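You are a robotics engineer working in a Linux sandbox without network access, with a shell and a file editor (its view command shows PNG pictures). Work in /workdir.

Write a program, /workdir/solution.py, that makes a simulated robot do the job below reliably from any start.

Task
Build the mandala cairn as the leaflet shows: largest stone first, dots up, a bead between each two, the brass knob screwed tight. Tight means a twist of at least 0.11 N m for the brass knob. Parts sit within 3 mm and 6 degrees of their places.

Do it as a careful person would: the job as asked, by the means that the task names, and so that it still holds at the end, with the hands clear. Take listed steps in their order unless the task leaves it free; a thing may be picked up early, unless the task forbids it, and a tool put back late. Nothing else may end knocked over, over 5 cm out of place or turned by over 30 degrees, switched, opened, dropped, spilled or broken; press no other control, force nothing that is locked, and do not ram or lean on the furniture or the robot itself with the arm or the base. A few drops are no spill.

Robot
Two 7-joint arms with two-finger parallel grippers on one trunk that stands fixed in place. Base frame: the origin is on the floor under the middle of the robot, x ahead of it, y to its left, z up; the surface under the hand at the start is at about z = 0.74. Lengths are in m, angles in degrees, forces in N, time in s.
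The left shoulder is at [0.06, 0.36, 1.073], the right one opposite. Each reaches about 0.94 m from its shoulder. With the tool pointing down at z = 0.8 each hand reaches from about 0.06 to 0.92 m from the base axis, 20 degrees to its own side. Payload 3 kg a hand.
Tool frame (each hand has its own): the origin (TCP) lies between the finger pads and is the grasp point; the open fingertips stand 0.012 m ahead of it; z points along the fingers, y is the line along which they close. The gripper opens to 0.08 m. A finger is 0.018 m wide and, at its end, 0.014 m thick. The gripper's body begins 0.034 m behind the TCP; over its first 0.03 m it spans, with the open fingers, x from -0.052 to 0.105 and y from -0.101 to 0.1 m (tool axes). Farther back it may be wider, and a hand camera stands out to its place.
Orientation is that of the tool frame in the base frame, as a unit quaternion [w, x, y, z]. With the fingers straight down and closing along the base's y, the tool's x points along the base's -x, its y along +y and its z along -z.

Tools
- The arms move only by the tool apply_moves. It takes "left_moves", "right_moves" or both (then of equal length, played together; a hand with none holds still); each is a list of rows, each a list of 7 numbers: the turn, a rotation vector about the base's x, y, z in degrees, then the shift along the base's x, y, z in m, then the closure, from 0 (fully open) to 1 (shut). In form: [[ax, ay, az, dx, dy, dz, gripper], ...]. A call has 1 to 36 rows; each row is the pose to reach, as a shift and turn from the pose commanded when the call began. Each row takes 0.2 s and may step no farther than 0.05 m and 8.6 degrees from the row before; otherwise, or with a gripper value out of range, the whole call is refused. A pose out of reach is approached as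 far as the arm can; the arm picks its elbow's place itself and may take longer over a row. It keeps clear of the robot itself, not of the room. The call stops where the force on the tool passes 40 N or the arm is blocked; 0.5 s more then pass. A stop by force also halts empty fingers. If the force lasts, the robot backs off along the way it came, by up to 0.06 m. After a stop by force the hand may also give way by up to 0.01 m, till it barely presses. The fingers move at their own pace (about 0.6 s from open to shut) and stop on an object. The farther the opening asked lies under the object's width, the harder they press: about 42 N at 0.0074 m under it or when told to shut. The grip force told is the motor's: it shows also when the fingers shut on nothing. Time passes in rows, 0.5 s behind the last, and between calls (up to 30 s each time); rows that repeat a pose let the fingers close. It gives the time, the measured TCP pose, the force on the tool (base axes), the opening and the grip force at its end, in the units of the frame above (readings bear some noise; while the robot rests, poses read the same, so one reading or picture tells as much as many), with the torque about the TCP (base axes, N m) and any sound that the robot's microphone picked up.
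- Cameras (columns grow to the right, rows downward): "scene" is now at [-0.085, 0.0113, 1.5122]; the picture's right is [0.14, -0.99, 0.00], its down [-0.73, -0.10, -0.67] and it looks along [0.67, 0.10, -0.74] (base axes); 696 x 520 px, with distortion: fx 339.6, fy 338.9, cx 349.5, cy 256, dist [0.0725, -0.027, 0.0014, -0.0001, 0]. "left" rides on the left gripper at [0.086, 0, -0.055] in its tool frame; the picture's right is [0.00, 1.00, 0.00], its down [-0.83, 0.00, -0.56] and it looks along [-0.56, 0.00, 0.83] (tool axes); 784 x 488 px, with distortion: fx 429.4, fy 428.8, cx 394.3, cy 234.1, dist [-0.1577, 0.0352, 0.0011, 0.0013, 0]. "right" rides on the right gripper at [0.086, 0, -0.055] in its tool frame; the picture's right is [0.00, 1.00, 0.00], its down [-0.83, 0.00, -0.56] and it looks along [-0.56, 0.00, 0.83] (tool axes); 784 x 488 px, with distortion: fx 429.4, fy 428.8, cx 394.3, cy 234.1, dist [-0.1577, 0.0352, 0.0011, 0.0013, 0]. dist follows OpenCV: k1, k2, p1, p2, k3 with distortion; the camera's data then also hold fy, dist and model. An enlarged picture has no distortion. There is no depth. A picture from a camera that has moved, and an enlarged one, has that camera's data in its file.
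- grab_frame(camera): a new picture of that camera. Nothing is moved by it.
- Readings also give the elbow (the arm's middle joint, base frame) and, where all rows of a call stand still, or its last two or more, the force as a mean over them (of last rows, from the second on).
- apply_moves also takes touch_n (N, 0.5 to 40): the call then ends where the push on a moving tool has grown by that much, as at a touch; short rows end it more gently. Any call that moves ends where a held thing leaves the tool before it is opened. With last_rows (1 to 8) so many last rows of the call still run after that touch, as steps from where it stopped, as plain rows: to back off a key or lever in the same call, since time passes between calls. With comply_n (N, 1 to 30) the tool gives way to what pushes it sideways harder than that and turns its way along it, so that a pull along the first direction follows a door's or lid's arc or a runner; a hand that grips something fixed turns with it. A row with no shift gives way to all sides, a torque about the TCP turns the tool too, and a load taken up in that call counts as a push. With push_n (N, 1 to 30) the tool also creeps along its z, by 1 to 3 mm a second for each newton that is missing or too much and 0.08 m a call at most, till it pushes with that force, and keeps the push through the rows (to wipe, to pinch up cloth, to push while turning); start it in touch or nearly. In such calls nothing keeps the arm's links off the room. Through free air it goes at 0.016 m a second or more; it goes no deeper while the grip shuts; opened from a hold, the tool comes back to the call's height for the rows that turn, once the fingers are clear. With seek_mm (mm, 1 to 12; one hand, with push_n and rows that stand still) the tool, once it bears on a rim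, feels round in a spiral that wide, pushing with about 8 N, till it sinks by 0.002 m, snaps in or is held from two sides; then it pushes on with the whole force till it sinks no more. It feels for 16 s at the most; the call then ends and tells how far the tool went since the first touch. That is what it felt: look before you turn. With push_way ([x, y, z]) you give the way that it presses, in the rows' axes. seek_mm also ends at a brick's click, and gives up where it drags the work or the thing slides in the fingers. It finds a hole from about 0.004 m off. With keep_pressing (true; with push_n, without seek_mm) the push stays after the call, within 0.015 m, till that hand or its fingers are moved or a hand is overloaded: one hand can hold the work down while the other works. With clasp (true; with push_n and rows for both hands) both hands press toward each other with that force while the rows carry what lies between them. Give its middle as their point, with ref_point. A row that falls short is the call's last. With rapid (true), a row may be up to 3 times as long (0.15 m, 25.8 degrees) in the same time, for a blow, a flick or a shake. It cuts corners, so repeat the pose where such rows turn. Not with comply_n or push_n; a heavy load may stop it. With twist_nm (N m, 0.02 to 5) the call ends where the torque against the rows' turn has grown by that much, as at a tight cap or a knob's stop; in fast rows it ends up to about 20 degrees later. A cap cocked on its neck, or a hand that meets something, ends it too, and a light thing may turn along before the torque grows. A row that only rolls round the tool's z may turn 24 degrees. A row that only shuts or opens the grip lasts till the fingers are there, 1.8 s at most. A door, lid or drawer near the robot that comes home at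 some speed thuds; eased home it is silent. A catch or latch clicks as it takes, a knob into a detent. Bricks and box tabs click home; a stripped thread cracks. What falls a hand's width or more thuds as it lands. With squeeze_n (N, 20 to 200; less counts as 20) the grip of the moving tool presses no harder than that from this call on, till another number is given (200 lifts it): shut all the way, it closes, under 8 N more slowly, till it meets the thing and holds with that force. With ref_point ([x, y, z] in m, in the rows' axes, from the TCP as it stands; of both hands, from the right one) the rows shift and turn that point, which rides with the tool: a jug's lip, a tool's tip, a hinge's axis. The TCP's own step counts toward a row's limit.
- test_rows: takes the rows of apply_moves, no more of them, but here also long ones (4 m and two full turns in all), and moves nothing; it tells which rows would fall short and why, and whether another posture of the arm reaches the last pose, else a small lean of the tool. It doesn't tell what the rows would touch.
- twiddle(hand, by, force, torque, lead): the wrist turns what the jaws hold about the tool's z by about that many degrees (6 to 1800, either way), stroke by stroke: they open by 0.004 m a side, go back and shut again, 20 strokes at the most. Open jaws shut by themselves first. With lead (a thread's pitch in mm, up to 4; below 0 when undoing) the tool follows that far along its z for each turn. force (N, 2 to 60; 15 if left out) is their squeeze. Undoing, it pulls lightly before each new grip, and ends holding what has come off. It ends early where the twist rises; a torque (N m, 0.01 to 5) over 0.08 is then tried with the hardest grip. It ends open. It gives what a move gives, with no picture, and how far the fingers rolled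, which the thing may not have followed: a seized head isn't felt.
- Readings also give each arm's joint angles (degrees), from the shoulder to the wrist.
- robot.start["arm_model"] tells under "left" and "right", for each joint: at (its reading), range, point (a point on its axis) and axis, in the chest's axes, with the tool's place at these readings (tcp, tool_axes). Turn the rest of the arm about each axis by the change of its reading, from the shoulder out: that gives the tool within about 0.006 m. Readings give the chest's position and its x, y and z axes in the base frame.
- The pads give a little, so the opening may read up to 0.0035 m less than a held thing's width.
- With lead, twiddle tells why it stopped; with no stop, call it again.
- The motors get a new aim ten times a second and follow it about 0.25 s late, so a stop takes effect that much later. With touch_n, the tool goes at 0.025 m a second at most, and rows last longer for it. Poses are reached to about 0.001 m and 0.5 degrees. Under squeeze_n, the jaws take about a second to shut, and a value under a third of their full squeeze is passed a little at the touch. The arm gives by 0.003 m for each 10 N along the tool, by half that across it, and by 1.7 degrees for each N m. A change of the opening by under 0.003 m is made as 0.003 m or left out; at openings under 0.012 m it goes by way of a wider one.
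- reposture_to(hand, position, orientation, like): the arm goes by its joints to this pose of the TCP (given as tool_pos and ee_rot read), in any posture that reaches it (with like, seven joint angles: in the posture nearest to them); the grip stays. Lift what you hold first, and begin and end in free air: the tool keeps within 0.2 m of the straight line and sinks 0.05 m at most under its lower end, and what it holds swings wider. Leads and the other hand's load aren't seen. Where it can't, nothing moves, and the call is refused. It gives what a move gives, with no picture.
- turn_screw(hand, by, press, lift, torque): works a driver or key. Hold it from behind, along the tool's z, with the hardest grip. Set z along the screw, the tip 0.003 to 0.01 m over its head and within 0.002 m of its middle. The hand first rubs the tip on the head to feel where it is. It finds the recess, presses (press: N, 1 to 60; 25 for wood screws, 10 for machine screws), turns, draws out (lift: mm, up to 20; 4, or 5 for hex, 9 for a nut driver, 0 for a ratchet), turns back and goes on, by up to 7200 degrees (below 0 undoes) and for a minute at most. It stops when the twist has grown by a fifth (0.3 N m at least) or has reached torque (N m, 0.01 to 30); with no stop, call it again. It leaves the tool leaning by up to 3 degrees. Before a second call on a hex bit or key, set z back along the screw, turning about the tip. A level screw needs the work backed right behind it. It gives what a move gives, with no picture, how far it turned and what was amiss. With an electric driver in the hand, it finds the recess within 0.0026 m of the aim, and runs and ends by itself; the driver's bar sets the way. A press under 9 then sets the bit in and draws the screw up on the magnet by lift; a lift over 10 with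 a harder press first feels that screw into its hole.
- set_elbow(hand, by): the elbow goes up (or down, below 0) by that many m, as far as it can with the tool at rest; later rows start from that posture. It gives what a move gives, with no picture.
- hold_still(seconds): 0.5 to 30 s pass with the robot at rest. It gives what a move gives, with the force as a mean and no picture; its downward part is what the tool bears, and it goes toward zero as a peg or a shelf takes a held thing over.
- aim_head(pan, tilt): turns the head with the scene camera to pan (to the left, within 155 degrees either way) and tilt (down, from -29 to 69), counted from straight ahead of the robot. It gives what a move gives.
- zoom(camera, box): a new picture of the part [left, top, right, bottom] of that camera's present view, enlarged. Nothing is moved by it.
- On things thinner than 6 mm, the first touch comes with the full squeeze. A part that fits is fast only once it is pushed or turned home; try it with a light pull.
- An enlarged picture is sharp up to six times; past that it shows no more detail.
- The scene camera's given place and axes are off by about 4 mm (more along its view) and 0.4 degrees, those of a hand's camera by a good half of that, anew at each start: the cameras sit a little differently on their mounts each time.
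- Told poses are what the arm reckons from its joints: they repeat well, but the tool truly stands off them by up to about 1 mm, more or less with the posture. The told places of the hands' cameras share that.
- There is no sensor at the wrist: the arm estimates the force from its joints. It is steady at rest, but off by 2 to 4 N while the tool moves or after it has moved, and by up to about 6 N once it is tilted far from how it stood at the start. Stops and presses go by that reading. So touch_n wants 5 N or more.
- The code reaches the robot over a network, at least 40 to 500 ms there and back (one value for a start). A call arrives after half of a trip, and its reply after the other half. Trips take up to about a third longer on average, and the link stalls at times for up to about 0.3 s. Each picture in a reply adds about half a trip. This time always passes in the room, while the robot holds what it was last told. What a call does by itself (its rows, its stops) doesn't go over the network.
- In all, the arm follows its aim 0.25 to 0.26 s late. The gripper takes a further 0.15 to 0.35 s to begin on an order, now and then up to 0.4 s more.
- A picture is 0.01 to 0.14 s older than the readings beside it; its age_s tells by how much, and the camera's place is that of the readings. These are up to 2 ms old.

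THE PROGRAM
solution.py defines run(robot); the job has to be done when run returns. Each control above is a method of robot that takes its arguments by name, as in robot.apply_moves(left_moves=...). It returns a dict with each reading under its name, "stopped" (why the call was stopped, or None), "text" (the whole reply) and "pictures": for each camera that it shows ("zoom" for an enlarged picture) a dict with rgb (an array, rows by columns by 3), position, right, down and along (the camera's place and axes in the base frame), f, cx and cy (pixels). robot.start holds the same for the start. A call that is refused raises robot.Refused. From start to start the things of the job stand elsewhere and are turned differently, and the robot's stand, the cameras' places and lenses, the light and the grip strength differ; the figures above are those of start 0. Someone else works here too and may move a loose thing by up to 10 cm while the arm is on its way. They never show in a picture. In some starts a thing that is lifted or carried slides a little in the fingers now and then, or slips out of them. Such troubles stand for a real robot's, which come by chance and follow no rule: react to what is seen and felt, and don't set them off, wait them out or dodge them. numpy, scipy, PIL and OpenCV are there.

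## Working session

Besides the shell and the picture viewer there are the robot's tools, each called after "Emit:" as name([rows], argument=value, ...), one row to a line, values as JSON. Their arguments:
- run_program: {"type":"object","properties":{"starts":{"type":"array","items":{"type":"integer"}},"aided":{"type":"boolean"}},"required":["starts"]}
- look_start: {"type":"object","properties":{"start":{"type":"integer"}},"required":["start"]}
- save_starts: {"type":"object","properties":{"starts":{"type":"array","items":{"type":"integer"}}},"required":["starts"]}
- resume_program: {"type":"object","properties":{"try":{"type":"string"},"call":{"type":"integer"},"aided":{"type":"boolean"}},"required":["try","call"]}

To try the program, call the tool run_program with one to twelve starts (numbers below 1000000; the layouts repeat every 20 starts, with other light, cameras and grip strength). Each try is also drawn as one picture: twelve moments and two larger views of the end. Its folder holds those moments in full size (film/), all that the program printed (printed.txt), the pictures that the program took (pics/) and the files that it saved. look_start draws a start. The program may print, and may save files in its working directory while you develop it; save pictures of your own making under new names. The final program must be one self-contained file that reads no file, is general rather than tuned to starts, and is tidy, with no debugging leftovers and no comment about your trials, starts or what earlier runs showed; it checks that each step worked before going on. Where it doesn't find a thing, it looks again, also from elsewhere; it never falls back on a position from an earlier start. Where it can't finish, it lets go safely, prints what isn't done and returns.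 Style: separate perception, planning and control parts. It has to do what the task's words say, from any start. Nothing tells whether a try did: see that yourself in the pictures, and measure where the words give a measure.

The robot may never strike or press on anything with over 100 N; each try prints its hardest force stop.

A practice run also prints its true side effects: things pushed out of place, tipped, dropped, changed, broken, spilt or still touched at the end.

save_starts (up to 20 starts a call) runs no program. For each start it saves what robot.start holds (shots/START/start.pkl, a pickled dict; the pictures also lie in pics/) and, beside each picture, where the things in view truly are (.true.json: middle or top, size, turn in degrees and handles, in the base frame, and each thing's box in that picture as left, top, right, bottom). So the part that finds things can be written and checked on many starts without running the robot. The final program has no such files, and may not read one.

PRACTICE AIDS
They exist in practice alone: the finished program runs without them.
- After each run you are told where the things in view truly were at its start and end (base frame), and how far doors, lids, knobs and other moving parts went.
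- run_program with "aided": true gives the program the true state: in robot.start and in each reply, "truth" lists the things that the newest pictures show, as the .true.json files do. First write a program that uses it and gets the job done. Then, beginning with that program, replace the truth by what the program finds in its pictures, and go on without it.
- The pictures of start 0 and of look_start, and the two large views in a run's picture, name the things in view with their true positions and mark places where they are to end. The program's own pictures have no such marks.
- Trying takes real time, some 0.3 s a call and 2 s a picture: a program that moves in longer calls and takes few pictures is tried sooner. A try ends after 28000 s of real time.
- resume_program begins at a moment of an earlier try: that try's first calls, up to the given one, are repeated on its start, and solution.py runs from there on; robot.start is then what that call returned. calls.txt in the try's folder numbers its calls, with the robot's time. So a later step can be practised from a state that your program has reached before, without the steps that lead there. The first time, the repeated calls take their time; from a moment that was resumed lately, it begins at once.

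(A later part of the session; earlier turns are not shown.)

```bash
cd /workdir; cat src/p6_build.py; cat dev/tools.py
```

```text
# ======================================================================================
# Control: the job, step by step
# ======================================================================================

class GiveUp(Exception):
    """The job cannot be finished."""


class Builder:
    def __init__(self, robot):
        self.link = Link(robot)
        self.arms = {side: Arm(self.link, side) for side in (LEFT, RIGHT)}
        self.active = self.arms[LEFT]
        self.site = None
        self.taken_at = None        # the tool's pose where the present load was picked up

    def say(self, text):
        print(f"{self.link.readings['time']:6.1f} s  {text}")

    # ---------------------------------------------------------------- looking round

    def find_foot_from_head(self, first=None):
        """Look for the foot with the head's camera, turning the head until it shows."""
        board_z = self.site.base[2] if self.site else BOARD_GUESS
        foot = find_foot(View(first), board_z) if first else None
        for pan, tilt in ((0, 48), (20, 48), (-20, 48), (0, 62)):
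            if foot:
                break
            self.link.call("aim_head", pan=pan, tilt=tilt)
            foot = find_foot(View(self.link.call("grab_frame", camera="scene")["pictures"]["scene"]), board_z)
        return foot

    def spread_arms(self):
        """Take both hands back and outward, so that they hide nothing from the head."""
        self.link.play({arm: path(arm.tool, Pose(np.array([0.4, 0.42 * side, 1.05]), facing(0)), side, 0.04)
                        for side, arm in self.arms.items()})

    def go_to_posts(self):
        for arm in self.arms.values():
            arm.rise(self.site.travel_z)
            if not arm.load:
                arm.set_opening(FULL_OPENING)
        away = {arm: path(arm.tool, post(self.site, side), side, 0.04)
                for side, arm in self.arms.items() if not arm.is_at(post(self.site, side))}
        stopped = self.link.play(away) if away else None
        self.active.check_load(stopped)
        if stopped:
            raise Trouble(f"the hands did not get to their posts: {stopped}")

    def get_bearings(self):
        """Find the foot, calibrate the hands' cameras, and measure the rod."""
        start = self.link.readings["pictures"]
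        foot = self.find_foot_from_head(start["scene"])
        if not foot:
            self.spread_arms()
            foot = self.find_foot_from_head()
        if not foot:
            raise GiveUp("the cairn's foot is not to be seen")
        self.site = Site(foot)
        self.go_to_posts()
        views = {}
        for arm in self.arms.values():
            picture = arm.picture()
            arm.calibrate([start[arm.name], picture])
            views[arm] = arm.view_of(picture)
        self.site.foot = settle(FOOT, foot, list(views.values()), 0.024)[0]
        for arm, view in views.items():
            self.note_parts(arm.side, view)
        self.measure_rod(self.active)

    def find_foot_again(self):
        self.say("the foot is not where it was")
        self.go_to_posts()
        foot = self.find_foot_from_head()
        if not foot:
            raise Trouble("the cairn's foot is not to be seen")
        self.site.foot = foot
        self.go_to_posts()
        views = [self.without_stack(arm.look()) for arm in self.arms.values()]
        self.site.foot = settle(FOOT, foot, views, 0.024)[0]

    def without_stack(self, view):
        for part in self.site.stack():
            view.hide(part.pose.apply(part.shape.hull * 1.12))
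        view.hide(self.site.rod())
        return view

    def foot_in(self, view):
        """The foot as the view shows it, if it still stands where it did."""
        foot, support = settle(FOOT, self.site.foot, [self.without_stack(view)], 0.005)
        return foot if support > 0.5 else None

    def note_parts(self, side, view, half=(0.17, 0.24)):
        site = self.site
        middle = site.base + [-0.02, (half[1] - 0.02) * side, 0]
        site.loose[side] = [Part(shape, pose) for shape in site.wanted()
                            for pose in find_parts(self.without_stack(view), shape, middle, half)]
        site.leaflet[side] = find_leaflet(view, site.base + [0.2, 0.18 * side, 0], (0.1, 0.24))

    def survey(self, arm):
        """Look at this arm's half of the board from its post."""
        self.go_to_posts()
        view = arm.look()
        if not self.foot_in(view):
            self.find_foot_again()
            view = arm.look()
        self.note_parts(arm.side, view)

    def search_for(self, shape):
        """Find a part of this shape, and the arm on whose side it lies."""
        def known(arm):
            return [part for part in self.site.loose[arm.side] if part.shape is shape]

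        arms = sorted(self.arms.values(), key=lambda arm: (not known(arm), arm is not self.active))
        for arm in arms:
            self.survey(arm)
            if known(arm):
                return arm, known(arm)[0]
        for arm in arms:
            for lookout in lookouts(self.site, arm.side):
                arm.move(lookout)
                self.note_parts(arm.side, arm.look(), (0.24, 0.3))
                if known(arm):
                    return arm, known(arm)[0]
            self.go_to_posts()
        raise GiveUp(f"no {shape.name} is to be seen")

    def measure_rod(self, arm):
        """Measure the rod's tip from two sides, with the camera of the hand that is to work on it."""
        for _ in range(3):
            views = []
            for viewpoint in rod_viewpoints(self.site, arm.side):
                arm.move(viewpoint)
                views.append(arm.look_closely(self.site.tip - UP * np.array([[0], [0.016]]), 0.016))
            tip, support = find_tip(views, self.site.tip)
            self.say(f"rod {np.round(tip, 4)} support {support:.2f}")  # DEBUG
            if support > 0.5:
                self.site.foot = self.site.foot.shifted(tip - self.site.tip)
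                return
            self.find_foot_again()
        raise Trouble("the rod's tip is not to be seen")

    # ---------------------------------------------------------------- picking up

    def look_at(self, arm, part):
        """A last, close look at a part before the hand goes down to it."""
        view = arm.look()
        middle = np.append(part.pose.p[:2], self.site.base[2])
        near = [pose for pose in find_parts(view, part.shape, middle, (0.09, 0.09))
                if np.linalg.norm(pose.p - part.pose.p) < 0.012]
        if not near:
            raise Trouble(f"the {part.shape.name} is no longer where it lay")
        return Part(part.shape, near[0])

    def measure_load(self, arm):
        """See how the part lies in the fingers. Returns the tool's pose at that look."""
        shape, expected = arm.load.shape, arm.tool @ arm.load.pose
        view = arm.look_closely(expected.apply(shape.hull), 0.012)
        tool = tool_of(view)
        pose, support = find_held(view, tool, shape, tool @ arm.load.pose)
        arm.check_load()
        self.say(f"held {shape.name} {np.round(tool.inverse().apply(pose.p) * 1000, 1)} at {np.round(pose.p, 4)} yaw {wrap(pose.yaw - tool.yaw, 180):.1f} abs {wrap(pose.yaw - self.site.foot.yaw, 180):.1f} tilt {pose.tilt:.1f} support {support:.2f} gap {arm.gap}")  # DEBUG
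        if support < 0.4:
            raise Trouble(f"the {shape.name} does not show between the fingers")
        arm.load = Part(shape, tool.inverse() @ pose)
        return tool

    def pick_up(self, shape):
        arm, part = self.search_for(shape)
        self.active = arm
        grip = plan_grip(part, arm.side, self.site.obstacles(part), -60 * arm.side)
        self.say(f"take {shape.name} {np.round(part.pose.p, 3)} {part.pose.yaw:.0f} with {arm.name} yaw {wrist_yaw(grip.tool.R, arm.side):.0f} opening {grip.opening:.3f} width {grip.width:.3f} room {grip.room:.3f}")  # DEBUG
        if grip.room < -0.002:
            raise Trouble(f"there is no room to take the {shape.name}")
        arm.set_opening(grip.opening)
        arm.move(at_height(grip.tool, self.site.travel_z))
        arm.move(grip.tool.shifted(UP * LOOK_HEIGHT))

        seen = self.look_at(arm, part)
        twist = 0 if shape.is_round else wrap(seen.pose.yaw - part.pose.yaw, 180)
        tool = turned_about(grip.tool, part.pose.p, twist).shifted(seen.pose.p - part.pose.p)
        arm.move(tool.shifted(UP * 0.03))
        arm.advance(tool, 0.005, touch_n=10)
        if arm.tool.p[2] > tool.p[2] + 0.003:
            raise Trouble(f"the fingers met something over the {shape.name}")
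        arm.shut()
        self.taken_at = arm.tool
        axes = turn(UP, tool.yaw) if shape.is_round else seen.pose.R
        arm.load = Part(shape, tool.inverse() @ Pose(seen.pose.p, axes))
        if not shape.width - 0.005 < arm.gap < grip.width + 0.003:
            raise Trouble(f"the fingers did not shut on the {shape.name} as they should")
        self.measure_load(arm)
        arm.rise(self.site.travel_z)
        return arm

    def put_back(self, arm):
        """Set a part down where it was picked up, and leave the hand open above it."""
        try:
            if arm.load and np.linalg.norm(arm.tool.p - self.taken_at.p) > 0.01:
                arm.rise(self.site.travel_z)
                arm.move(at_height(self.taken_at, self.site.travel_z))
                arm.move(self.taken_at.shifted(UP * 0.03))
                arm.advance(self.taken_at.shifted(-UP * 0.002), 0.005, touch_n=6)
        except Slipped as trouble:
            self.say(trouble)
        arm.let_go()
        arm.rise(self.site.travel_z)

    # ---------------------------------------------------------------- threading

    def over_rod(self, arm, underside_z):
        return tool_for(self.site, arm.side, arm.load.shape, arm.load.pose, underside_z)

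    def line_up(self, arm):
        """Bring the part's hole just over the rod's tip."""
        self.measure_rod(arm)
        arm.move(self.over_rod(arm, self.site.tip[2] + 0.018))
        for _ in range(3):
            tool, before = self.measure_load(arm), arm.load.pose
            if (tool @ before).tilt > 25:
                raise Trouble(f"the {arm.load.shape.name} hangs askew in the fingers")
            goal = self.over_rod(arm, self.site.tip[2] + 0.003)
            arm.move(goal, 0.01, start=tool)
            if np.linalg.norm((goal.p - tool.p)[:2]) < 0.002 and angle_between(goal, tool) < 4:
                break

    def slide_on(self, arm, underside_z):
        """Lower the part over the rod, giving way sideways, as far as the palm allows."""
        for attempt in range(4):
            self.line_up(arm)
            lowest = max(self.over_rod(arm, underside_z).p[2], self.site.tip[2] - PALM + 0.003)
            stopped = arm.advance(at_height(arm.tool, lowest), 0.0035, touch_n=12, comply_n=3)
            self.say(f"in {np.round(arm.tool.p, 4)} short {arm.tool.p[2] - lowest:.4f} {stopped} F {arm.reading('wrist_force')}")  # DEBUG
            if arm.tool.p[2] < lowest + 0.003:
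                return
            self.say(f"the {arm.load.shape.name} caught on the rod")
            arm.rise(self.site.travel_z)
        raise Trouble(f"the {arm.load.shape.name} does not go onto the rod")

    def thread(self, arm):
        """Thread a stone or a bead, turn it like the foot and let it slide to its seat."""
        shape, seat = arm.load.shape, self.site.seat(self.site.threaded).pose
        self.slide_on(arm, seat.p[2] - shape.height / 2 + 0.001)
        tool = self.measure_load(arm)
        held = tool @ arm.load.pose
        if np.linalg.norm((held.p - seat.p)[:2]) > 0.004 or not self.foot_in(self.view_past_load(arm)):
            raise Trouble(f"the {shape.name} is not round the rod")
        twist = wrap(seat.yaw + HEAD_START.get(shape.colour, 0) - held.yaw, 180)
        if not shape.is_round and abs(twist) > 0.8:
            arm.advance(turned_about(tool, held.p, twist), start=tool)
        arm.let_go()

    def view_past_load(self, arm):
        view = arm.look()
        view.hide((tool_of(view) @ arm.load.pose).apply(arm.load.shape.hull * 1.1))
        return view

    def look_at_stack(self, arm):
        arm.move(stack_viewpoint(self.site, arm.side))
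        return arm.look()

    def is_seated(self, arm):
        """Whether the next part of the cairn is in its place."""
        seat = self.site.seat(self.site.threaded)
        view = self.look_at_stack(arm)
        view.hide(self.site.rod()[:12].tolist() + (seat.pose.p + ring(0.005, 0.005, seat.shape.height / 2)).tolist())
        pose, support = find_seated(view, seat.shape, seat.pose)
        self.say(f"seated {seat.shape.name} {np.round((pose.p - seat.pose.p) * 1000, 1)} yaw {wrap(pose.yaw - seat.pose.yaw, 180):.1f} support {support:.2f}")  # DEBUG
        return support > 0.68

    # ---------------------------------------------------------------- the knob

    def start_knob(self, arm):
        """Set the knob on the rod's end and give it a first quarter turn under a light push."""
        tip = self.site.tip
        for _ in range(4):
            self.line_up(arm)
            stopped = arm.advance(at_height(arm.tool, self.over_rod(arm, self.site.tip[2] - 0.009).p[2]),
                                  0.0015, touch_n=7, comply_n=3)
            knob = arm.tool @ arm.load.pose
            self.say(f"knob in {np.round(arm.tool.p, 4)} depth {self.site.tip[2] - knob.p[2] + KNOB.height / 2:.4f} {stopped} F {arm.reading('wrist_force')}")  # DEBUG
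            if knob.p[2] - KNOB.height / 2 < self.site.tip[2] - 0.0035:
                break
            self.say("the knob caught on the rod")
            arm.rise(self.site.travel_z)
        else:
            raise Trouble("the knob does not go onto the rod")
        arm.stay(4, push_n=6)
        tool = arm.tool
        poses = [turned_about(tool, (tool @ arm.load.pose).p, by) for by in np.linspace(0, -90, 12)]
        arm.check_load(self.link.play({arm: poses}, push_n=6))
        arm.let_go(0.014)

    def reach_round_knob(self, arm, room):
        """Centre the open fingers on the knob, their tips this far over the top stone."""
        underside = self.site.seat(len(CAIRN) - 1).pose.p - UP * KNOB.height / 2
        arm.move(Pose(underside + UP * (FINGERTIP + room), facing(wrist_yaw(arm.tool.R, arm.side))))

    def tighten_knob(self, arm):
        """Run the knob down lightly, then twist it well past the torque that counts as tight."""
        for _ in range(8):
            self.reach_round_knob(arm, 0.008)
            bears = arm.twist(720, 0.06)
            if bears:
                self.reach_round_knob(arm, 0.004)
                if arm.twist(60, 0.15) or arm.twist(30, 0.125):
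                    arm.twist(30, 0.17)
                    return
        raise GiveUp("the knob does not get tight")

    # ---------------------------------------------------------------- the whole job

    def add_part(self):
        """Fetch the next part and put it in its place, beginning anew whenever a step fails."""
        shape = CAIRN[self.site.threaded]
        for _ in range(12):
            try:
                arm = self.pick_up(shape)
                if shape is KNOB:
                    self.start_knob(arm)
                    self.tighten_knob(arm)
                    arm.rise(self.site.travel_z)
                else:
                    self.thread(arm)
                seated = self.is_seated(arm)
                self.site.threaded += 1
                self.say(f"the {shape.name} is in its place" if seated else "NOT SEEN SEATED")
                return
            except Trouble as trouble:
                self.say(trouble)
                self.put_back(self.active)
        raise GiveUp(f"the {shape.name} could not be put in its place")

    def build(self):
        self.get_bearings()
        foot = self.foot_in(self.look_at_stack(self.active))
        self.say(f"foot {np.round(self.site.foot.p, 4)} {self.site.foot.yaw:.1f} close {foot and (np.round(foot.p, 4), foot.yaw)}")  # DEBUG
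        if foot:
            self.site.foot = Pose(self.site.foot.p, foot.R)
        while self.site.threaded < len(CAIRN):
            self.add_part()
        self.go_to_posts()
        self.say("the cairn is built and the knob is tight")

    def give_up(self, reason):
        left = CAIRN[self.site.threaded:] if self.site else CAIRN
        self.say(f"giving up: {reason}. Not done: {', '.join(shape.name for shape in left)}")
        if self.site:
            self.put_back(self.active)
            self.go_to_posts()


def run(robot):
    builder = Builder(robot)
    try:
        builder.build()
    except (GiveUp, Trouble, robot.Refused) as reason:
        try:
            builder.give_up(reason)
        except (Trouble, robot.Refused) as trouble:
            builder.say(f"the hands could not be taken clear: {trouble}")
import glob,pickle,json,os,sys,numpy as np,cv2,time
from PIL import Image
np.set_printoptions(precision=4,suppress=True,linewidth=170)
SRC=''.join(open(f).read() for f in sorted(glob.glob('/workdir/src/p*.py')))
exec(compile(SRC,'solution','exec'),globals())
def loadp(f):
    d=pickle.load(open(f,'rb')); l=d['last']; p=d['p']
    d['h']=h=min(('left','right'),key=lambda h:np.linalg.norm(np.array(l[h+'_tool_pos'])-p['position']))
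    d['gap']=l[h+'_finger_gap']; return d
def loadpng(f):
    p=json.load(open(f[:-4]+'.json')); p['rgb']=np.array(Image.open(f).convert('RGB')); return p
def draw(view,items,crop=None,size=(600,400),text='',edges=None):
    pts=[]
    for shape,pose in items:
        P,N=(edges or edges_of)(shape,pose,view); pts.append(view.project(pose.apply(P)))
    pts=np.vstack(pts) if pts else np.zeros((0,2))
    if crop is None or not len(pts): lo=np.zeros(2); s=min(size[0]/view.size[0],size[1]/view.size[1])
    else:
        c=(pts.min(0)+pts.max(0))/2; ext=np.ptp(pts,axis=0)*crop+4; s=min(size[0]/ext[0],size[1]/ext[1]); lo=c-np.array(size)/2/s
    im=cv2.warpAffine(view.rgb[:,:,::-1],np.array([[s,0,-lo[0]*s],[0,s,-lo[1]*s]]),size,flags=cv2.INTER_CUBIC)
    for u in (pts-lo)*s: cv2.circle(im,tuple(np.round(u*16).astype(int)),14,(0,255,0),-1,cv2.LINE_AA,4)
    cv2.putText(im,text,(3,14),0,0.45,(0,255,255),1); return im
def sheet(ims,cols,out='/workdir/pics/a.png'):
    ims=list(ims)
    while len(ims)%cols: ims.append(np.zeros_like(ims[0]))
    cv2.imwrite(out,np.vstack([np.hstack(ims[i:i+cols]) for i in range(0,len(ims),cols)]))
SH={'blue':BLUE,'teal':TEAL,'purple':PURPLE,'red':RED,'bead':BEAD,'knob':KNOB,'foot':FOOT}
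def start_corr(s):
    d=pickle.load(open(f'/workdir/shots/{s}/start.pkl','rb'))
    return {h:camera_correction([d['pictures'][h]],d[h+'_finger_gap'])[0] for h in('left','right')}
def mkview(f,C):
    d=loadp(f); v=View(d['p'],C[d['h']]); tool=v.told@CAMERA_IN_TOOL.inverse(); hide_fingers(v,tool,d['gap']); return v,tool,d
```

```bash
cd /workdir; ls runs | tail; for s in 22 36 28 26; do echo == $s; cat runs/013_start$s/printed.txt; done
```

```text
012_start11
012_start16
012_start2
012_start4
012_start6
012_start7
013_start22
013_start26
013_start28
013_start36
== 22
   9.7 s  rod [0.5629 0.0078 0.9061] support 0.84
  12.1 s  foot [0.5629 0.0078 0.7631] 89.9 close (array([0.5632, 0.0079, 0.7619]), 90.0122002895811)
  15.8 s  take blue stone [0.504 0.198 0.759] 165 with left yaw -15 opening 0.080 width 0.056 room 0.021
  26.9 s  held blue stone [0.4 0.  5.5] at [0.5034 0.1979 0.7587] yaw -0.1 abs 75.3 tilt 0.4 support 0.81 gap 0.0556
  34.8 s  rod [0.563  0.0079 0.906 ] support 0.97
  37.2 s  held blue stone [0.2 0.  5.6] at [0.5628 0.0071 0.9331] yaw -0.3 abs -0.2 tilt 0.2 support 0.80 gap 0.0556
  43.4 s  in [0.5625 0.0078 0.8757] short 0.0007 None F [-0.5, 0.2, -1.5]
  43.4 s  held blue stone [0.3 0.  5.6] at [0.5627 0.0072 0.8702] yaw -0.3 abs -0.1 tilt 0.2 support 0.86 gap 0.0556
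  48.5 s  seated blue stone [-0.9 -0.8 -1.7] yaw 0.2 support 0.95
  48.5 s  the blue stone is in its place
  52.3 s  take bead [0.494 0.288 0.756] 0 with left yaw -60 opening 0.046 width 0.022 room 0.024
  63.9 s  held bead [ 0.6 -0.1  8.5] at [0.4931 0.2878 0.7564] yaw 0.0 abs 30.0 tilt 0.2 support 0.94 gap 0.021
  71.7 s  rod [0.5628 0.0081 0.9065] support 0.85
  74.1 s  held bead [0.7 0.  8.4] at [0.5636 0.0078 0.9314] yaw 0.0 abs 0.2 tilt 0.2 support 0.91 gap 0.0208
  80.4 s  in [0.5623 0.0078 0.8754] short -0.0001 None F [0.4, 0.5, 1.5]
  80.4 s  held bead [ 0.4 -0.   8.6] at [0.5623 0.0077 0.8665] yaw 0.0 abs 0.2 tilt 0.3 support 0.70 gap 0.0208
  85.3 s  seated bead [-0.2  0.9  1.9] yaw 0.0 support 0.85
  85.3 s  the bead is in its place
  89.2 s  take teal stone [ 0.594 -0.271  0.759] 10 with right yaw 10 opening 0.073 width 0.049 room 0.026
 100.4 s  held teal stone [ 0.3 -0.   6.3] at [ 0.5938 -0.2711  0.7586] yaw -0.2 abs -79.8 tilt 0.5 support 0.75 gap 0.0484
 108.5 s  rod [0.5633 0.0097 0.9071] support 0.81
 110.9 s  held teal stone [-0.   0.   6.6] at [0.5627 0.0112 0.9354] yaw -0.2 abs 0.8 tilt 0.6 support 0.79 gap 0.0484
 117.1 s  in [0.5636 0.0096 0.8765] short 0.0004 None F [-1.0, 3.4, -0.9]
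 117.1 s  held teal stone [ 0.  -0.   6.5] at [0.5633 0.0096 0.8702] yaw -0.3 abs 0.4 tilt 1.2 support 0.78 gap 0.0484
 122.2 s  seated teal stone [ 0.1 -0.7 -1.3] yaw -0.5 support 0.92
 122.2 s  the teal stone is in its place
 126.0 s  take bead [ 0.604 -0.181  0.757] 0 with right yaw 60 opening 0.046 width 0.022 room 0.024
 137.8 s  held bead [ 0.  -0.1  8.9] at [ 0.6041 -0.1807  0.757 ] yaw -0.0 abs -29.8 tilt 0.2 support 0.94 gap 0.021
 145.2 s  rod [0.5632 0.0098 0.907 ] support 0.70
 147.6 s  held bead [-0.1 -0.1  9. ] at [0.5632 0.0098 0.9323] yaw -0.0 abs 0.0 tilt 0.3 support 0.94 gap 0.021
 153.8 s  in [0.5638 0.01   0.8764] short 0.0004 None F [-1.5, 1.0, 0.7]
 153.8 s  held bead [-0. -0.  9.] at [0.5636 0.0103 0.8675] yaw 0.0 abs 0.0 tilt 1.5 support 0.69 gap 0.0208
 159.0 s  seated bead [ 0.3 -0.  -0. ] yaw 0.0 support 0.93
 159.0 s  the bead is in its place
 162.8 s  take purple stone [0.593 0.289 0.759] 5 with left yaw 5 opening 0.066 width 0.042 room 0.048
 174.2 s  held purple stone [ 1.  -0.   6.5] at [0.593  0.2884 0.759 ] yaw 0.2 abs -84.8 tilt 1.5 support 0.61 gap 0.0413
 182.7 s  rod [0.5629 0.0079 0.9063] support 0.51
 185.2 s  held purple stone [ 1.5 -0.   6.1] at [0.5635 0.0078 0.933 ] yaw 0.6 abs 1.9 tilt 0.3 support 0.54 gap 0.0413
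 190.0 s  in [0.5628 0.0072 0.9044] short 0.0291 stopped in row 9 (left hand): the force on the tool changed by as much as was asked; the commanded pose now lies on the row's line, as far along as the tool got F [0.3, 1.7, -2.5]
 190.0 s  the purple stone caught on the rod
 195.2 s  rod [0.5631 0.0077 0.9062] support 0.80
 198.0 s  held purple stone [0.4 0.  7.5] at [0.5631 0.006  0.9316] yaw 0.4 abs 1.3 tilt 0.2 support 0.76 gap 0.0413
 204.3 s  in [0.5634 0.0079 0.8753] short 0.0001 None F [0.0, 0.5, 0.3]
 204.3 s  held purple stone [ 0.5 -0.1  7.5] at [0.5635 0.008  0.8677] yaw -0.3 abs 1.2 tilt 1.3 support 0.76 gap 0.0413
 209.6 s  seated purple stone [ 0.3 -0.1 -0.9] yaw 1.7 support 0.96
 209.6 s  the purple stone is in its place
 213.4 s  take bead [0.623 0.184 0.756] 0 with left yaw -60 opening 0.046 width 0.022 room 0.047
 225.3 s  held bead [ 0.7 -0.1  8.3] at [0.6224 0.184  0.7565] yaw 0.0 abs 30.0 tilt 0.2 support 0.93 gap 0.021
 232.5 s  rod [0.5629 0.0076 0.9063] support 0.83
 234.7 s  held bead [ 0.8 -0.   8.3] at [0.5637 0.0075 0.931 ] yaw 0.0 abs -0.1 tilt 0.4 support 0.90 gap 0.0208
 240.6 s  in [0.5627 0.0072 0.8789] short 0.0005 None F [-0.2, 1.5, 0.8]
 240.6 s  held bead [ 0.9 -0.   8.2] at [0.5631 0.0073 0.8704] yaw -0.0 abs -0.1 tilt 1.7 support 0.73 gap 0.0208
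 245.3 s  seated bead [-0.   0.9  1.5] yaw 0.0 support 0.90
 245.3 s  the bead is in its place
 249.1 s  take red stone [ 0.517 -0.162  0.758] 117 with right yaw 117 opening 0.059 width 0.035 room 0.044
 261.7 s  held red stone [ 0.7 -0.   7.1] at [ 0.5162 -0.1612  0.7576] yaw -0.1 abs 26.8 tilt 0.9 support 0.79 gap 0.034
 268.8 s  rod [0.5634 0.0094 0.9068] support 0.99
 271.0 s  held red stone [ 0.7 -0.1  7.1] at [0.5636 0.0094 0.9336] yaw 0.2 abs 3.3 tilt 0.2 support 0.84 gap 0.034
 276.2 s  in [0.5635 0.01   0.8929] short 0.0001 None F [1.3, -0.3, -1.8]
 276.2 s  held red stone [ 0.9 -0.   7. ] at [0.5639 0.0095 0.8865] yaw 0.2 abs 2.9 tilt 0.8 support 0.79 gap 0.034
 280.9 s  seated red stone [ 0.4 -0.1 -0.8] yaw 2.1 support 0.88
 280.9 s  the red stone is in its place
 284.8 s  take brass knob [ 0.494 -0.271  0.762] 1 with right yaw 60 opening 0.049 width 0.025 room 0.165
 296.3 s  held brass knob [-0.2 -0.   3. ] at [ 0.4945 -0.2699  0.7621] yaw 0.0 abs -30.1 tilt 3.4 support 0.83 gap 0.0246
 304.2 s  rod [0.5634 0.0098 0.9069] support 0.92
 306.7 s  held brass knob [ 0.6 -0.1  2.1] at [0.5631 0.0095 0.9389] yaw -0.0 abs 0.1 tilt 0.7 support 0.83 gap 0.0246
 311.7 s  knob in [0.5632 0.0101 0.9164] depth 0.0056 stopped in row 10 (right hand): the force on the tool changed by as much as was asked; the commanded pose now lies on the row's line, as far along as the tool got F [-0.2, 1.6, 1.1]
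 537.7 s  seated brass knob [ 0.1  1.1 -1.8] yaw -0.0 support 0.95
 537.7 s  the brass knob is in its place
 541.6 s  the cairn is built and the knob is tight
== 36
   9.5 s  rod [0.4629 0.0088 0.9061] support 0.81
  11.9 s  foot [0.4629 0.0088 0.7631] 89.0 close (array([0.462 , 0.009 , 0.7618]), 90.06660920603869)
  15.6 s  take blue stone [0.404 0.199 0.759] 164 with left yaw -16 opening 0.080 width 0.056 room 0.021
  26.4 s  held blue stone [ 0.8 -0.   5.9] at [0.4034 0.1998 0.7585] yaw 0.0 abs 75.0 tilt 0.5 support 0.76 gap 0.0558
  34.1 s  rod [0.4627 0.009  0.9062] support 0.95
  36.5 s  held blue stone [0.7 0.  6. ] at [0.4625 0.0089 0.9339] yaw 0.0 abs 0.1 tilt 0.3 support 0.80 gap 0.0558
  42.6 s  in [0.4626 0.0083 0.8754] short 0.0002 None F [0.8, -0.1, -0.1]
  42.6 s  held blue stone [0.7 0.  6. ] at [0.4623 0.0091 0.8686] yaw -0.0 abs -0.7 tilt 1.2 support 0.81 gap 0.0558
  47.4 s  seated blue stone [-0.2 -0.7 -1.9] yaw 2.6 support 0.94
  47.4 s  the blue stone is in its place
  51.1 s  take bead [0.393 0.289 0.756] -1 with left yaw -60 opening 0.046 width 0.022 room 0.038
  62.8 s  held bead [1.9 0.1 7.1] at [0.3922 0.291  0.7576] yaw 0.0 abs 29.6 tilt 1.2 support 0.89 gap 0.0211
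  70.4 s  rod [0.4628 0.0091 0.9058] support 0.99
  72.7 s  held bead [0.  0.1 8.2] at [0.4625 0.0071 0.9297] yaw 0.0 abs 0.0 tilt 0.9 support 0.89 gap 0.0211
  78.8 s  in [0.4629 0.009  0.8743] short -0.0005 None F [0.6, -0.7, 1.7]
  78.8 s  held bead [-0.3  0.1  8.4] at [0.4627 0.0088 0.866 ] yaw 0.0 abs -0.5 tilt 0.2 support 0.69 gap 0.0211
  83.6 s  seated bead [-0.4  0.9  2.5] yaw 0.0 support 0.85
  83.6 s  the bead is in its place
  87.3 s  take teal stone [ 0.494 -0.27   0.758] 10 with right yaw 10 opening 0.073 width 0.049 room 0.026
  98.2 s  held teal stone [ 0.5 -0.1  5.3] at [ 0.4935 -0.2717  0.7581] yaw -0.2 abs -79.9 tilt 0.5 support 0.81 gap 0.0487
 106.0 s  rod [0.4624 0.0107 0.9064] support 0.62
 108.3 s  held teal stone [ 0.3 -0.1  5.5] at [0.4621 0.011  0.9345] yaw -0.2 abs 0.5 tilt 0.4 support 0.78 gap 0.0487
 114.2 s  in [0.4624 0.0106 0.8752] short -0.0002 None F [-0.8, 1.3, 1.1]
 114.2 s  held teal stone [ 0.3 -0.1  5.5] at [0.4627 0.0108 0.8698] yaw -0.3 abs 0.4 tilt 0.5 support 0.74 gap 0.0487
 119.3 s  seated teal stone [ 0.2  0.2 -1.7] yaw 0.3 support 0.94
 119.3 s  the teal stone is in its place
 123.0 s  take bead [ 0.503 -0.18   0.756] 0 with right yaw 60 opening 0.046 width 0.022 room 0.026
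 134.8 s  held bead [ 1.1 -0.   9.2] at [ 0.5031 -0.1802  0.7563] yaw 0.0 abs -30.0 tilt 0.3 support 0.94 gap 0.0211
 142.0 s  rod [0.4626 0.0105 0.9061] support 0.86
 144.3 s  held bead [ 1.  -0.   9.3] at [0.4624 0.011  0.9317] yaw 0.0 abs 0.1 tilt 0.2 support 0.96 gap 0.0211
 150.4 s  in [0.4626 0.0114 0.8756] short 0.0005 None F [-1.2, 0.8, 2.4]
 150.4 s  held bead [ 1.  -0.   9.3] at [0.4625 0.0106 0.8667] yaw -0.0 abs 0.0 tilt 0.9 support 0.74 gap 0.0211
 155.3 s  seated bead [ 0.2 -0.6  1.5] yaw 0.0 support 0.92
 155.3 s  the bead is in its place
 159.0 s  take purple stone [0.509 0.302 0.758] 16 with left yaw 16 opening 0.066 width 0.042 room 0.024
 169.7 s  held purple stone [ 1.1 -0.   6.2] at [0.5078 0.3031 0.7585] yaw -0.1 abs -72.5 tilt 1.4 support 0.59 gap 0.0415
 178.1 s  rod [0.463  0.0093 0.9059] support 0.98
 180.4 s  held purple stone [ 1.2 -0.   6.1] at [0.463  0.0091 0.9325] yaw 0.3 abs 1.8 tilt 0.2 support 0.54 gap 0.0415
 186.5 s  in [0.4631 0.008  0.8756] short 0.0007 None F [0.6, -0.9, 1.1]
 186.5 s  held purple stone [0.6 0.  7.3] at [0.4629 0.0087 0.868 ] yaw 0.5 abs 2.0 tilt 0.9 support 0.74 gap 0.0415
 191.3 s  seated purple stone [-0.2 -0.1 -0.5] yaw 1.8 support 0.95
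 191.3 s  the purple stone is in its place
 195.0 s  take bead [0.494 0.214 0.756] -0 with left yaw -60 opening 0.046 width 0.022 room 0.072
 206.4 s  held bead [0.1 0.  8.3] at [0.4927 0.2138 0.7563] yaw -0.0 abs 30.0 tilt 0.3 support 0.95 gap 0.0211
 213.6 s  rod [0.463  0.0091 0.9058] support 1.00
 216.8 s  held bead [0.3 0.  8.2] at [0.4635 0.0085 0.9305] yaw 0.0 abs 0.2 tilt 0.2 support 0.85 gap 0.0211
 223.5 s  in [0.4633 0.0087 0.8783] short 0.0002 None F [-1.2, -1.7, 2.5]
 223.5 s  held bead [0.1 0.  8.3] at [0.4623 0.0093 0.8695] yaw -0.0 abs -0.0 tilt 2.4 support 0.73 gap 0.0211
 228.2 s  seated bead [-1.   0.4  0.7] yaw -0.0 support 0.88
 228.2 s  the bead is in its place
 231.9 s  take red stone [ 0.403 -0.18   0.757] -8 with right yaw -8 opening 0.059 width 0.035 room 0.050
 242.2 s  held red stone [ 0.8 -0.1  7.3] at [ 0.403  -0.1808  0.7571] yaw 0.3 abs 80.2 tilt 0.6 support 0.84 gap 0.0341
 250.4 s  rod [0.4627 0.0105 0.9064] support 0.77
 252.6 s  held red stone [ 0.5 -0.1  7.5] at [0.4624 0.011  0.9337] yaw 0.2 abs 2.6 tilt 0.6 support 0.82 gap 0.0341
 257.6 s  in [0.4621 0.0115 0.8931] short 0.0003 None F [-1.2, 2.2, 1.6]
 257.6 s  held red stone [ 0.7 -0.1  7.5] at [0.4627 0.0107 0.886 ] yaw 0.2 abs 3.1 tilt 0.2 support 0.76 gap 0.0341
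 262.1 s  seated red stone [-0.  -0.  -0.7] yaw 2.5 support 0.90
 262.1 s  the red stone is in its place
 265.8 s  take brass knob [ 0.398 -0.291  0.762] -0 with right yaw 60 opening 0.049 width 0.025 room 0.138
 277.3 s  held brass knob [ 0.1 -0.2  3.2] at [ 0.3985 -0.2895  0.7616] yaw 0.0 abs -29.8 tilt 3.1 support 0.77 gap 0.0242
 284.7 s  rod [0.4625 0.0104 0.9061] support 0.79
 286.9 s  held brass knob [ 0.8 -0.1  2.4] at [0.462  0.01   0.9387] yaw -0.1 abs 0.1 tilt 1.1 support 0.86 gap 0.0242
 291.1 s  knob in [0.4627 0.0108 0.9162] depth 0.0054 stopped in row 8 (right hand): the force on the tool changed by as much as was asked; the commanded pose now lies on the row's line, as far along as the tool got F [-0.9, 1.0, 2.3]
 579.6 s  seated brass knob [ 0.1  1.1 -0.8] yaw -0.0 support 0.96
 579.6 s  the brass knob is in its place
 583.3 s  the cairn is built and the knob is tight
== 28
   7.3 s  rod [ 0.6136 -0.0915  0.9063] support 0.98
   9.2 s  foot [ 0.6136 -0.0915  0.7633] 90.5 close (array([ 0.613 , -0.0918,  0.7621]), 90.01907211894027)
  12.4 s  take blue stone [0.554 0.098 0.759] 164 with left yaw -16 opening 0.080 width 0.056 room 0.020
  21.9 s  held blue stone [1.4 0.1 5. ] at [0.5536 0.099  0.7593] yaw -0.2 abs 74.9 tilt 1.0 support 0.66 gap 0.0559
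  28.3 s  rod [ 0.6134 -0.092   0.9059] support 0.83
  30.1 s  held blue stone [1.1 0.1 6. ] at [ 0.6128 -0.0926  0.9335] yaw -0.2 abs 0.1 tilt 1.4 support 0.86 gap 0.0559
  35.5 s  in [ 0.6137 -0.0924  0.8752] short 0.0003 None F [-0.9, -0.7, -0.7]
  35.5 s  held blue stone [1.1 0.  6. ] at [ 0.614  -0.0919  0.8688] yaw -0.3 abs -1.0 tilt 0.9 support 0.86 gap 0.0559
  40.2 s  seated blue stone [-0.  -0.7 -2. ] yaw -0.4 support 0.93
  40.2 s  the blue stone is in its place
  43.4 s  take bead [0.536 0.182 0.756] -0 with left yaw -60 opening 0.046 width 0.022 room 0.029
  53.1 s  held bead [1.5 0.2 8.4] at [0.537  0.1829 0.7562] yaw 0.0 abs 30.0 tilt 0.2 support 0.91 gap 0.0207
  59.4 s  rod [ 0.6133 -0.0917  0.9066] support 0.87
  61.4 s  held bead [1.5 0.2 8.5] at [ 0.6129 -0.0922  0.9317] yaw -0.0 abs -0.2 tilt 0.4 support 0.91 gap 0.0207
  66.8 s  in [ 0.6126 -0.0928  0.8762] short 0.0006 None F [-1.5, -0.5, -0.5]
  66.8 s  held bead [1.2 0.2 8.6] at [ 0.6132 -0.0919  0.8673] yaw 0.0 abs 0.8 tilt 2.0 support 0.78 gap 0.0207
  70.6 s  seated bead [-0.5  0.9  1.7] yaw -0.0 support 0.88
  70.6 s  the bead is in its place
  73.8 s  take teal stone [ 0.624 -0.367  0.759] 88 with right yaw 88 opening 0.073 width 0.049 room 0.019
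  84.2 s  held teal stone [1.2 0.  5.7] at [ 0.6247 -0.3664  0.7593] yaw 0.2 abs -0.7 tilt 1.2 support 0.61 gap 0.0485
  90.5 s  rod [ 0.6122 -0.0903  0.9064] support 0.97
  92.4 s  held teal stone [1.1 0.1 5.8] at [ 0.6121 -0.0901  0.9342] yaw 0.4 abs 0.7 tilt 0.3 support 0.57 gap 0.0485
  97.8 s  in [ 0.6125 -0.0894  0.8754] short 0.0000 None F [-1.0, -0.6, -1.6]
  97.8 s  held teal stone [0.6 0.1 6.9] at [ 0.6121 -0.0898  0.8689] yaw 0.3 abs 0.7 tilt 1.7 support 0.78 gap 0.0485
 101.6 s  seated teal stone [ 0.   0.3 -1.4] yaw 0.5 support 0.92
 101.6 s  the teal stone is in its place
 104.8 s  take bead [ 0.652 -0.281  0.756] 0 with right yaw 60 opening 0.046 width 0.022 room 0.028
 114.6 s  held bead [-0.5  0.   8.7] at [ 0.6525 -0.2799  0.7566] yaw -0.0 abs -30.3 tilt 0.5 support 0.93 gap 0.0207
 120.7 s  rod [ 0.6123 -0.0904  0.9064] support 0.99
 122.5 s  held bead [-0.6  0.   8.7] at [ 0.6119 -0.0901  0.9329] yaw 0.0 abs -0.2 tilt 0.2 support 0.95 gap 0.0207
 127.9 s  in [ 0.6121 -0.091   0.8754] short -0.0000 None F [-0.5, 0.1, -0.3]
 127.9 s  held bead [-0.6  0.1  8.8] at [ 0.6121 -0.0903  0.8669] yaw -0.0 abs 0.3 tilt 0.2 support 0.71 gap 0.0207
 131.6 s  seated bead [-0.4 -0.8  0.7] yaw -0.0 support 0.94
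 131.6 s  the bead is in its place
 134.8 s  take purple stone [0.643 0.188 0.758] 5 with left yaw 5 opening 0.066 width 0.042 room 0.032
 144.2 s  held purple stone [ 0.  -0.   6.2] at [0.6436 0.1882 0.7575] yaw -0.5 abs -85.3 tilt 0.8 support 0.88 gap 0.0411
 151.2 s  rod [ 0.6135 -0.0917  0.9062] support 0.96
 153.1 s  held purple stone [-0.2  0.1  6.3] at [ 0.613  -0.0928  0.9337] yaw -0.3 abs 1.8 tilt 0.8 support 0.82 gap 0.0411
 158.5 s  in [ 0.6136 -0.0911  0.8753] short 0.0001 None F [-1.9, -0.3, 0.5]
 158.5 s  held purple stone [-0.1 -0.   6.3] at [ 0.6137 -0.0916  0.8687] yaw -0.8 abs 1.8 tilt 0.7 support 0.76 gap 0.0411
 162.3 s  seated purple stone [ 0.1 -0.6 -1.6] yaw 2.5 support 0.93
 162.3 s  the purple stone is in its place
 165.5 s  take bead [0.653 0.098 0.756] -0 with left yaw -60 opening 0.046 width 0.022 room 0.045
 175.2 s  held bead [0.6 0.2 7.9] at [0.6536 0.0984 0.7563] yaw -0.0 abs 29.7 tilt 0.3 support 0.92 gap 0.0207
 181.4 s  rod [ 0.6135 -0.0917  0.9057] support 0.96
 183.3 s  held bead [0.7 0.1 7.8] at [ 0.6133 -0.0921  0.9309] yaw -0.0 abs -0.2 tilt 0.4 support 0.90 gap 0.0207
 188.5 s  in [ 0.6128 -0.0918  0.8785] short 0.0005 None F [-1.6, 0.3, 0.5]
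 188.5 s  held bead [0.7 0.1 7.8] at [ 0.6132 -0.0917  0.8704] yaw 0.0 abs -0.2 tilt 1.1 support 0.80 gap 0.0207
 192.3 s  seated bead [-0.3  0.9  1.8] yaw 0.0 support 0.90
 192.3 s  the bead is in its place
 195.5 s  take red stone [ 0.552 -0.281  0.757] -8 with right yaw -8 opening 0.059 width 0.035 room 0.035
 204.2 s  held red stone [0.4 0.1 7.4] at [ 0.553  -0.2801  0.7574] yaw 0.0 abs 80.0 tilt 0.8 support 0.84 gap 0.034
 211.2 s  rod [ 0.6124 -0.0903  0.9062] support 0.88
 212.9 s  held red stone [0.2 0.1 7.5] at [ 0.6122 -0.0902  0.9335] yaw 0.2 abs 3.3 tilt 0.6 support 0.86 gap 0.034
 217.2 s  in [ 0.6124 -0.09    0.8922] short -0.0005 None F [-1.0, -1.2, 2.0]
 217.2 s  held red stone [0.3 0.1 7.5] at [ 0.6123 -0.0903  0.8848] yaw 0.1 abs 2.8 tilt 0.1 support 0.78 gap 0.034
 221.1 s  seated red stone [-0.1 -0.3 -1. ] yaw 1.9 support 0.89
 221.1 s  the red stone is in its place
 224.2 s  take brass knob [ 0.542 -0.371  0.762] -1 with right yaw 60 opening 0.049 width 0.025 room 0.188
 233.8 s  held brass knob [-0.   0.2  3.2] at [ 0.543  -0.3695  0.7618] yaw -0.0 abs -30.2 tilt 2.0 support 0.67 gap 0.0244
 240.0 s  rod [ 0.6125 -0.0903  0.9059] support 0.69
 241.8 s  held brass knob [0.5 0.  2.6] at [ 0.6118 -0.0905  0.9383] yaw 0.0 abs -0.3 tilt 1.3 support 0.81 gap 0.0244
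 245.6 s  knob in [ 0.6124 -0.0897  0.9165] depth 0.0050 stopped in row 9 (right hand): the force on the tool changed by as much as was asked; the commanded pose now lies on the row's line, as far along as the tool got F [-0.4, -0.3, 0.9]
 498.1 s  seated brass knob [-1.1  1.  -0.8] yaw -0.0 support 0.97
 498.1 s  the brass knob is in its place
 501.3 s  the cairn is built and the knob is tight
== 26
  10.0 s  giving up: the left hand did not get to [ 0.758 -0.091  0.954]: None. Not done: blue stone, bead, teal stone, bead, purple stone, bead, red stone, brass knob
```

```bash
cd /workdir; tail -40 runs/013_start36/calls.txt | cut -c1-260; ls runs/013_start36; ls runs/013_start36/pics | head -8; nproc; free -g
```

```text
167 258.5 s grab_frame
168 260.7 s apply_moves
169 262.1 s apply_moves
170 262.4 s grab_frame
171 265.8 s apply_moves
172 266.1 s grab_frame
173 268.9 s apply_moves
174 270.8 s apply_moves
175 271.1 s grab_frame
176 272.4 s apply_moves
177 274.9 s apply_moves
178 277.3 s apply_moves
179 277.6 s zoom
180 279.8 s apply_moves
181 282.6 s apply_moves
182 282.9 s zoom
183 284.7 s apply_moves
184 285.0 s zoom
185 286.9 s apply_moves
186 287.2 s zoom
187 288.9 s apply_moves
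188 291.1 s apply_moves
189 292.7 s apply_moves
190 295.9 s apply_moves
191 297.9 s apply_moves
192 299.1 s apply_moves
193 363.4 s twiddle
194 364.6 s apply_moves
195 428.4 s twiddle
196 429.6 s apply_moves
197 492.6 s twiddle
198 493.8 s apply_moves
199 548.5 s twiddle
200 549.8 s apply_moves
201 562.9 s twiddle
202 575.6 s twiddle
203 577.0 s apply_moves
204 579.6 s apply_moves
205 579.9 s grab_frame
206 583.3 s apply_moves
calls.txt
film
film.png
pics
printed.txt
solution.py
000_left.json
000_left.png
000_right.json
000_right.png
000_scene.json
000_scene.png
002_left.json
002_left.png
2
               total        used        free      shared  buff/cache   available
Mem:               3           0           3           0           0           3
Swap:              0           0           0
```

```bash
cd /workdir; python3 - <<'E'
import pickle,numpy as np,json,glob
np.set_printoptions(precision=4,suppress=True)
d=pickle.load(open('shots/0/start.pkl','rb'))
m=d['arm_model']
for k,v in m.items():
    if k in('left',):
        print(k, v if not isinstance(v,dict) else '')
        if isinstance(v,dict):
            for kk,vv in v.items(): print(' ',kk,vv)
    elif k!='right': print(k,v)
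print([k for k in d])
for s in range(20):
    d=pickle.load(open(f'shots/{s}/start.pkl','rb'))
    t=json.load(open(glob.glob(f'shots/{s}/pics/*scene.true.json')[0])) if glob.glob(f'shots/{s}/pics/*scene.true.json') else None
    print(s,d['chest position'],[ (x.get('name'),x.get('middle') or x.get('top')) for x in (t if isinstance(t,list) else t.get('things',[])) if 'foot' in x.get('name','') or 'stand' in x.get('name','')] if t else None)
E
ls shots/0 shots/0/pics
```

```text
left 
  at [3.68, -25.62, 4.44, 140.79, 2.08, 64.83, 6.77]
  range [[-164.0, 164.0], [-99.0, 99.0], [-164.0, 164.0], [6.0, 174.0], [-164.0, 164.0], [-33.0, 179.0], [-209.0, 119.0]]
  point [[0.06, 0.36, 0.0], [0.06, 0.36, 0.0], [-0.0763, 0.3688, 0.2849], [-0.0027, 0.3576, 0.3205], [0.3767, 0.3094, 0.2314], [0.3767, 0.3094, 0.2314], [0.464, 0.2991, 0.1244]]
  axis [[0.0, 0.0, -1.0], [0.0643, 0.9979, 0.0], [0.4315, -0.0278, -0.9017], [0.1337, 0.9905, 0.0335], [-0.8983, 0.1069, 0.4261], [0.1184, 0.993, 0.0006], [0.0008, -0.0007, 1.0]]
  slides [False, False, False, False, False, False, False]
  tcp [0.464, 0.2991, 0.0244]
  tool_axes [[-1.0, 0.0006, 0.0008], [0.0006, 1.0, 0.0007], [-0.0008, 0.0007, -1.0]]
['stopped', 'text', 'time', 'left_tool_pos', 'left_ee_rot', 'left_wrist_force', 'left_wrist_torque', 'left_finger_gap', 'left_gripper_force', 'left_joint angles', 'left_elbow', 'right_tool_pos', 'right_ee_rot', 'right_wrist_force', 'right_wrist_torque', 'right_finger_gap', 'right_gripper_force', 'right_joint angles', 'right_elbow', 'chest position', 'chest axes', 'head pan, tilt', 'pictures', 'arm_model']
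0 [0.0, 0.0001, 1.0731] [('cairn foot', None)]
1 [0.0, 0.0001, 1.073] [('cairn foot', None)]
2 [0.0, 0.0002, 1.0731] [('cairn foot', None)]
3 [-0.0, 0.0002, 1.073] [('cairn foot', None)]
4 [0.0002, 0.0002, 1.0728] [('cairn foot', None)]
5 [0.0001, -0.0001, 1.0731] [('cairn foot', None)]
6 [-0.0001, -0.0001, 1.0728] [('cairn foot', None)]
7 [-0.0, 0.0, 1.073] [('cairn foot', None)]
8 [-0.0, -0.0, 1.0729] [('cairn foot', None)]
9 [0.0001, -0.0001, 1.0731] [('cairn foot', None)]
10 [-0.0001, -0.0, 1.0731] [('cairn foot', None)]
11 [0.0001, 0.0, 1.0731] [('cairn foot', None)]
12 [0.0001, 0.0, 1.073] [('cairn foot', None)]
13 [-0.0, 0.0001, 1.0729] [('cairn foot', None)]
14 [0.0, -0.0002, 1.0729] [('cairn foot', None)]
15 [-0.0001, -0.0001, 1.0731] [('cairn foot', None)]
16 [-0.0001, -0.0002, 1.0729] [('cairn foot', None)]
17 [0.0002, -0.0, 1.073] [('cairn foot', None)]
18 [-0.0002, -0.0, 1.0731] [('cairn foot', None)]
19 [0.0001, 0.0001, 1.0729] [('cairn foot', None)]
shots/0:
pics
start.pkl

shots/0/pics:
000_left.json
000_left.png
000_left.true.json
000_right.json
000_right.png
000_right.true.json
000_scene.json
000_scene.png
000_scene.true.json
```

```bash
cd /workdir; grep -n -E "1(7[0-9]|8[0-9]|9[0-9]|0[0-5])\.[0-9] s|20[0-5]\.[0-9] s" runs/013_start22/calls.txt | sed -n '5,60p' | tr '\n' ';'; ls runs/013_start22/pics | grep png | tr '\n' ' '; cat runs/013_start22/pics/002_left.json
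```

```text
109:109 174.2 s apply_moves;110:110 174.6 s zoom;111:111 177.1 s apply_moves;112:112 180.6 s apply_moves;113:113 180.9 s zoom;114:114 182.7 s apply_moves;115:115 183.0 s zoom;116:116 185.2 s apply_moves;117:117 185.5 s zoom;118:118 187.4 s apply_moves;119:119 190.0 s apply_moves;120:120 191.5 s apply_moves;121:121 193.1 s apply_moves;122:122 193.3 s zoom;123:123 195.2 s apply_moves;124:124 195.7 s zoom;125:125 198.0 s apply_moves;126:126 198.3 s zoom;127:127 200.2 s apply_moves;128:128 204.3 s apply_moves;129:129 204.8 s zoom;130:130 205.6 s grab_frame;000_left.png 000_right.png 000_scene.png 002_left.png 003_right.png 006_zoom.png 008_zoom.png 010_left.png 013_left.png 016_left.png 021_zoom.png 026_zoom.png 028_zoom.png 030_zoom.png 034_zoom.png 035_left.png 039_left.png 042_left.png 046_left.png 051_zoom.png 055_zoom.png 057_zoom.png 059_zoom.png 064_zoom.png 065_left.png 068_left.png 071_right.png 075_right.png 080_zoom.png 084_zoom.png 086_zoom.png 088_zoom.png 092_zoom.png 093_right.png 097_right.png 099_right.png 103_right.png 108_zoom.png 111_zoom.png 114_zoom.png 116_zoom.png 120_zoom.png 121_right.png 124_right.png 127_left.png 130_left.png 135_zoom.png 138_zoom.png 141_zoom.png 143_zoom.png 149_zoom.png 151_zoom.png 153_zoom.png 157_zoom.png 158_left.png 161_left.png 163_left.png 167_left.png 171_zoom.png 175_zoom.png 177_zoom.png 179_zoom.png 182_zoom.png 183_left.png 187_left.png 189_right.png 192_right.png 197_zoom.png 200_zoom.png 202_zoom.png 205_zoom.png 208_zoom.png 209_right.png 212_right.png 214_right.png 218_right.png 222_zoom.png 225_zoom.png 228_zoom.png 230_zoom.png 252_right.png {"position": [0.3492, 0.3087, 1.073], "right": [-0.0004, 1.0, -0.0006], "down": [0.8268, 0.0007, 0.5625], "along": [0.5625, -0.0002, -0.8268], "f": 429.4, "cx":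 394.3, "cy": 234.1, "fy": 428.8, "dist": [-0.1577, 0.0352, 0.0011, 0.0013, 0], "model": "radial", "age_s": 0.098}
```

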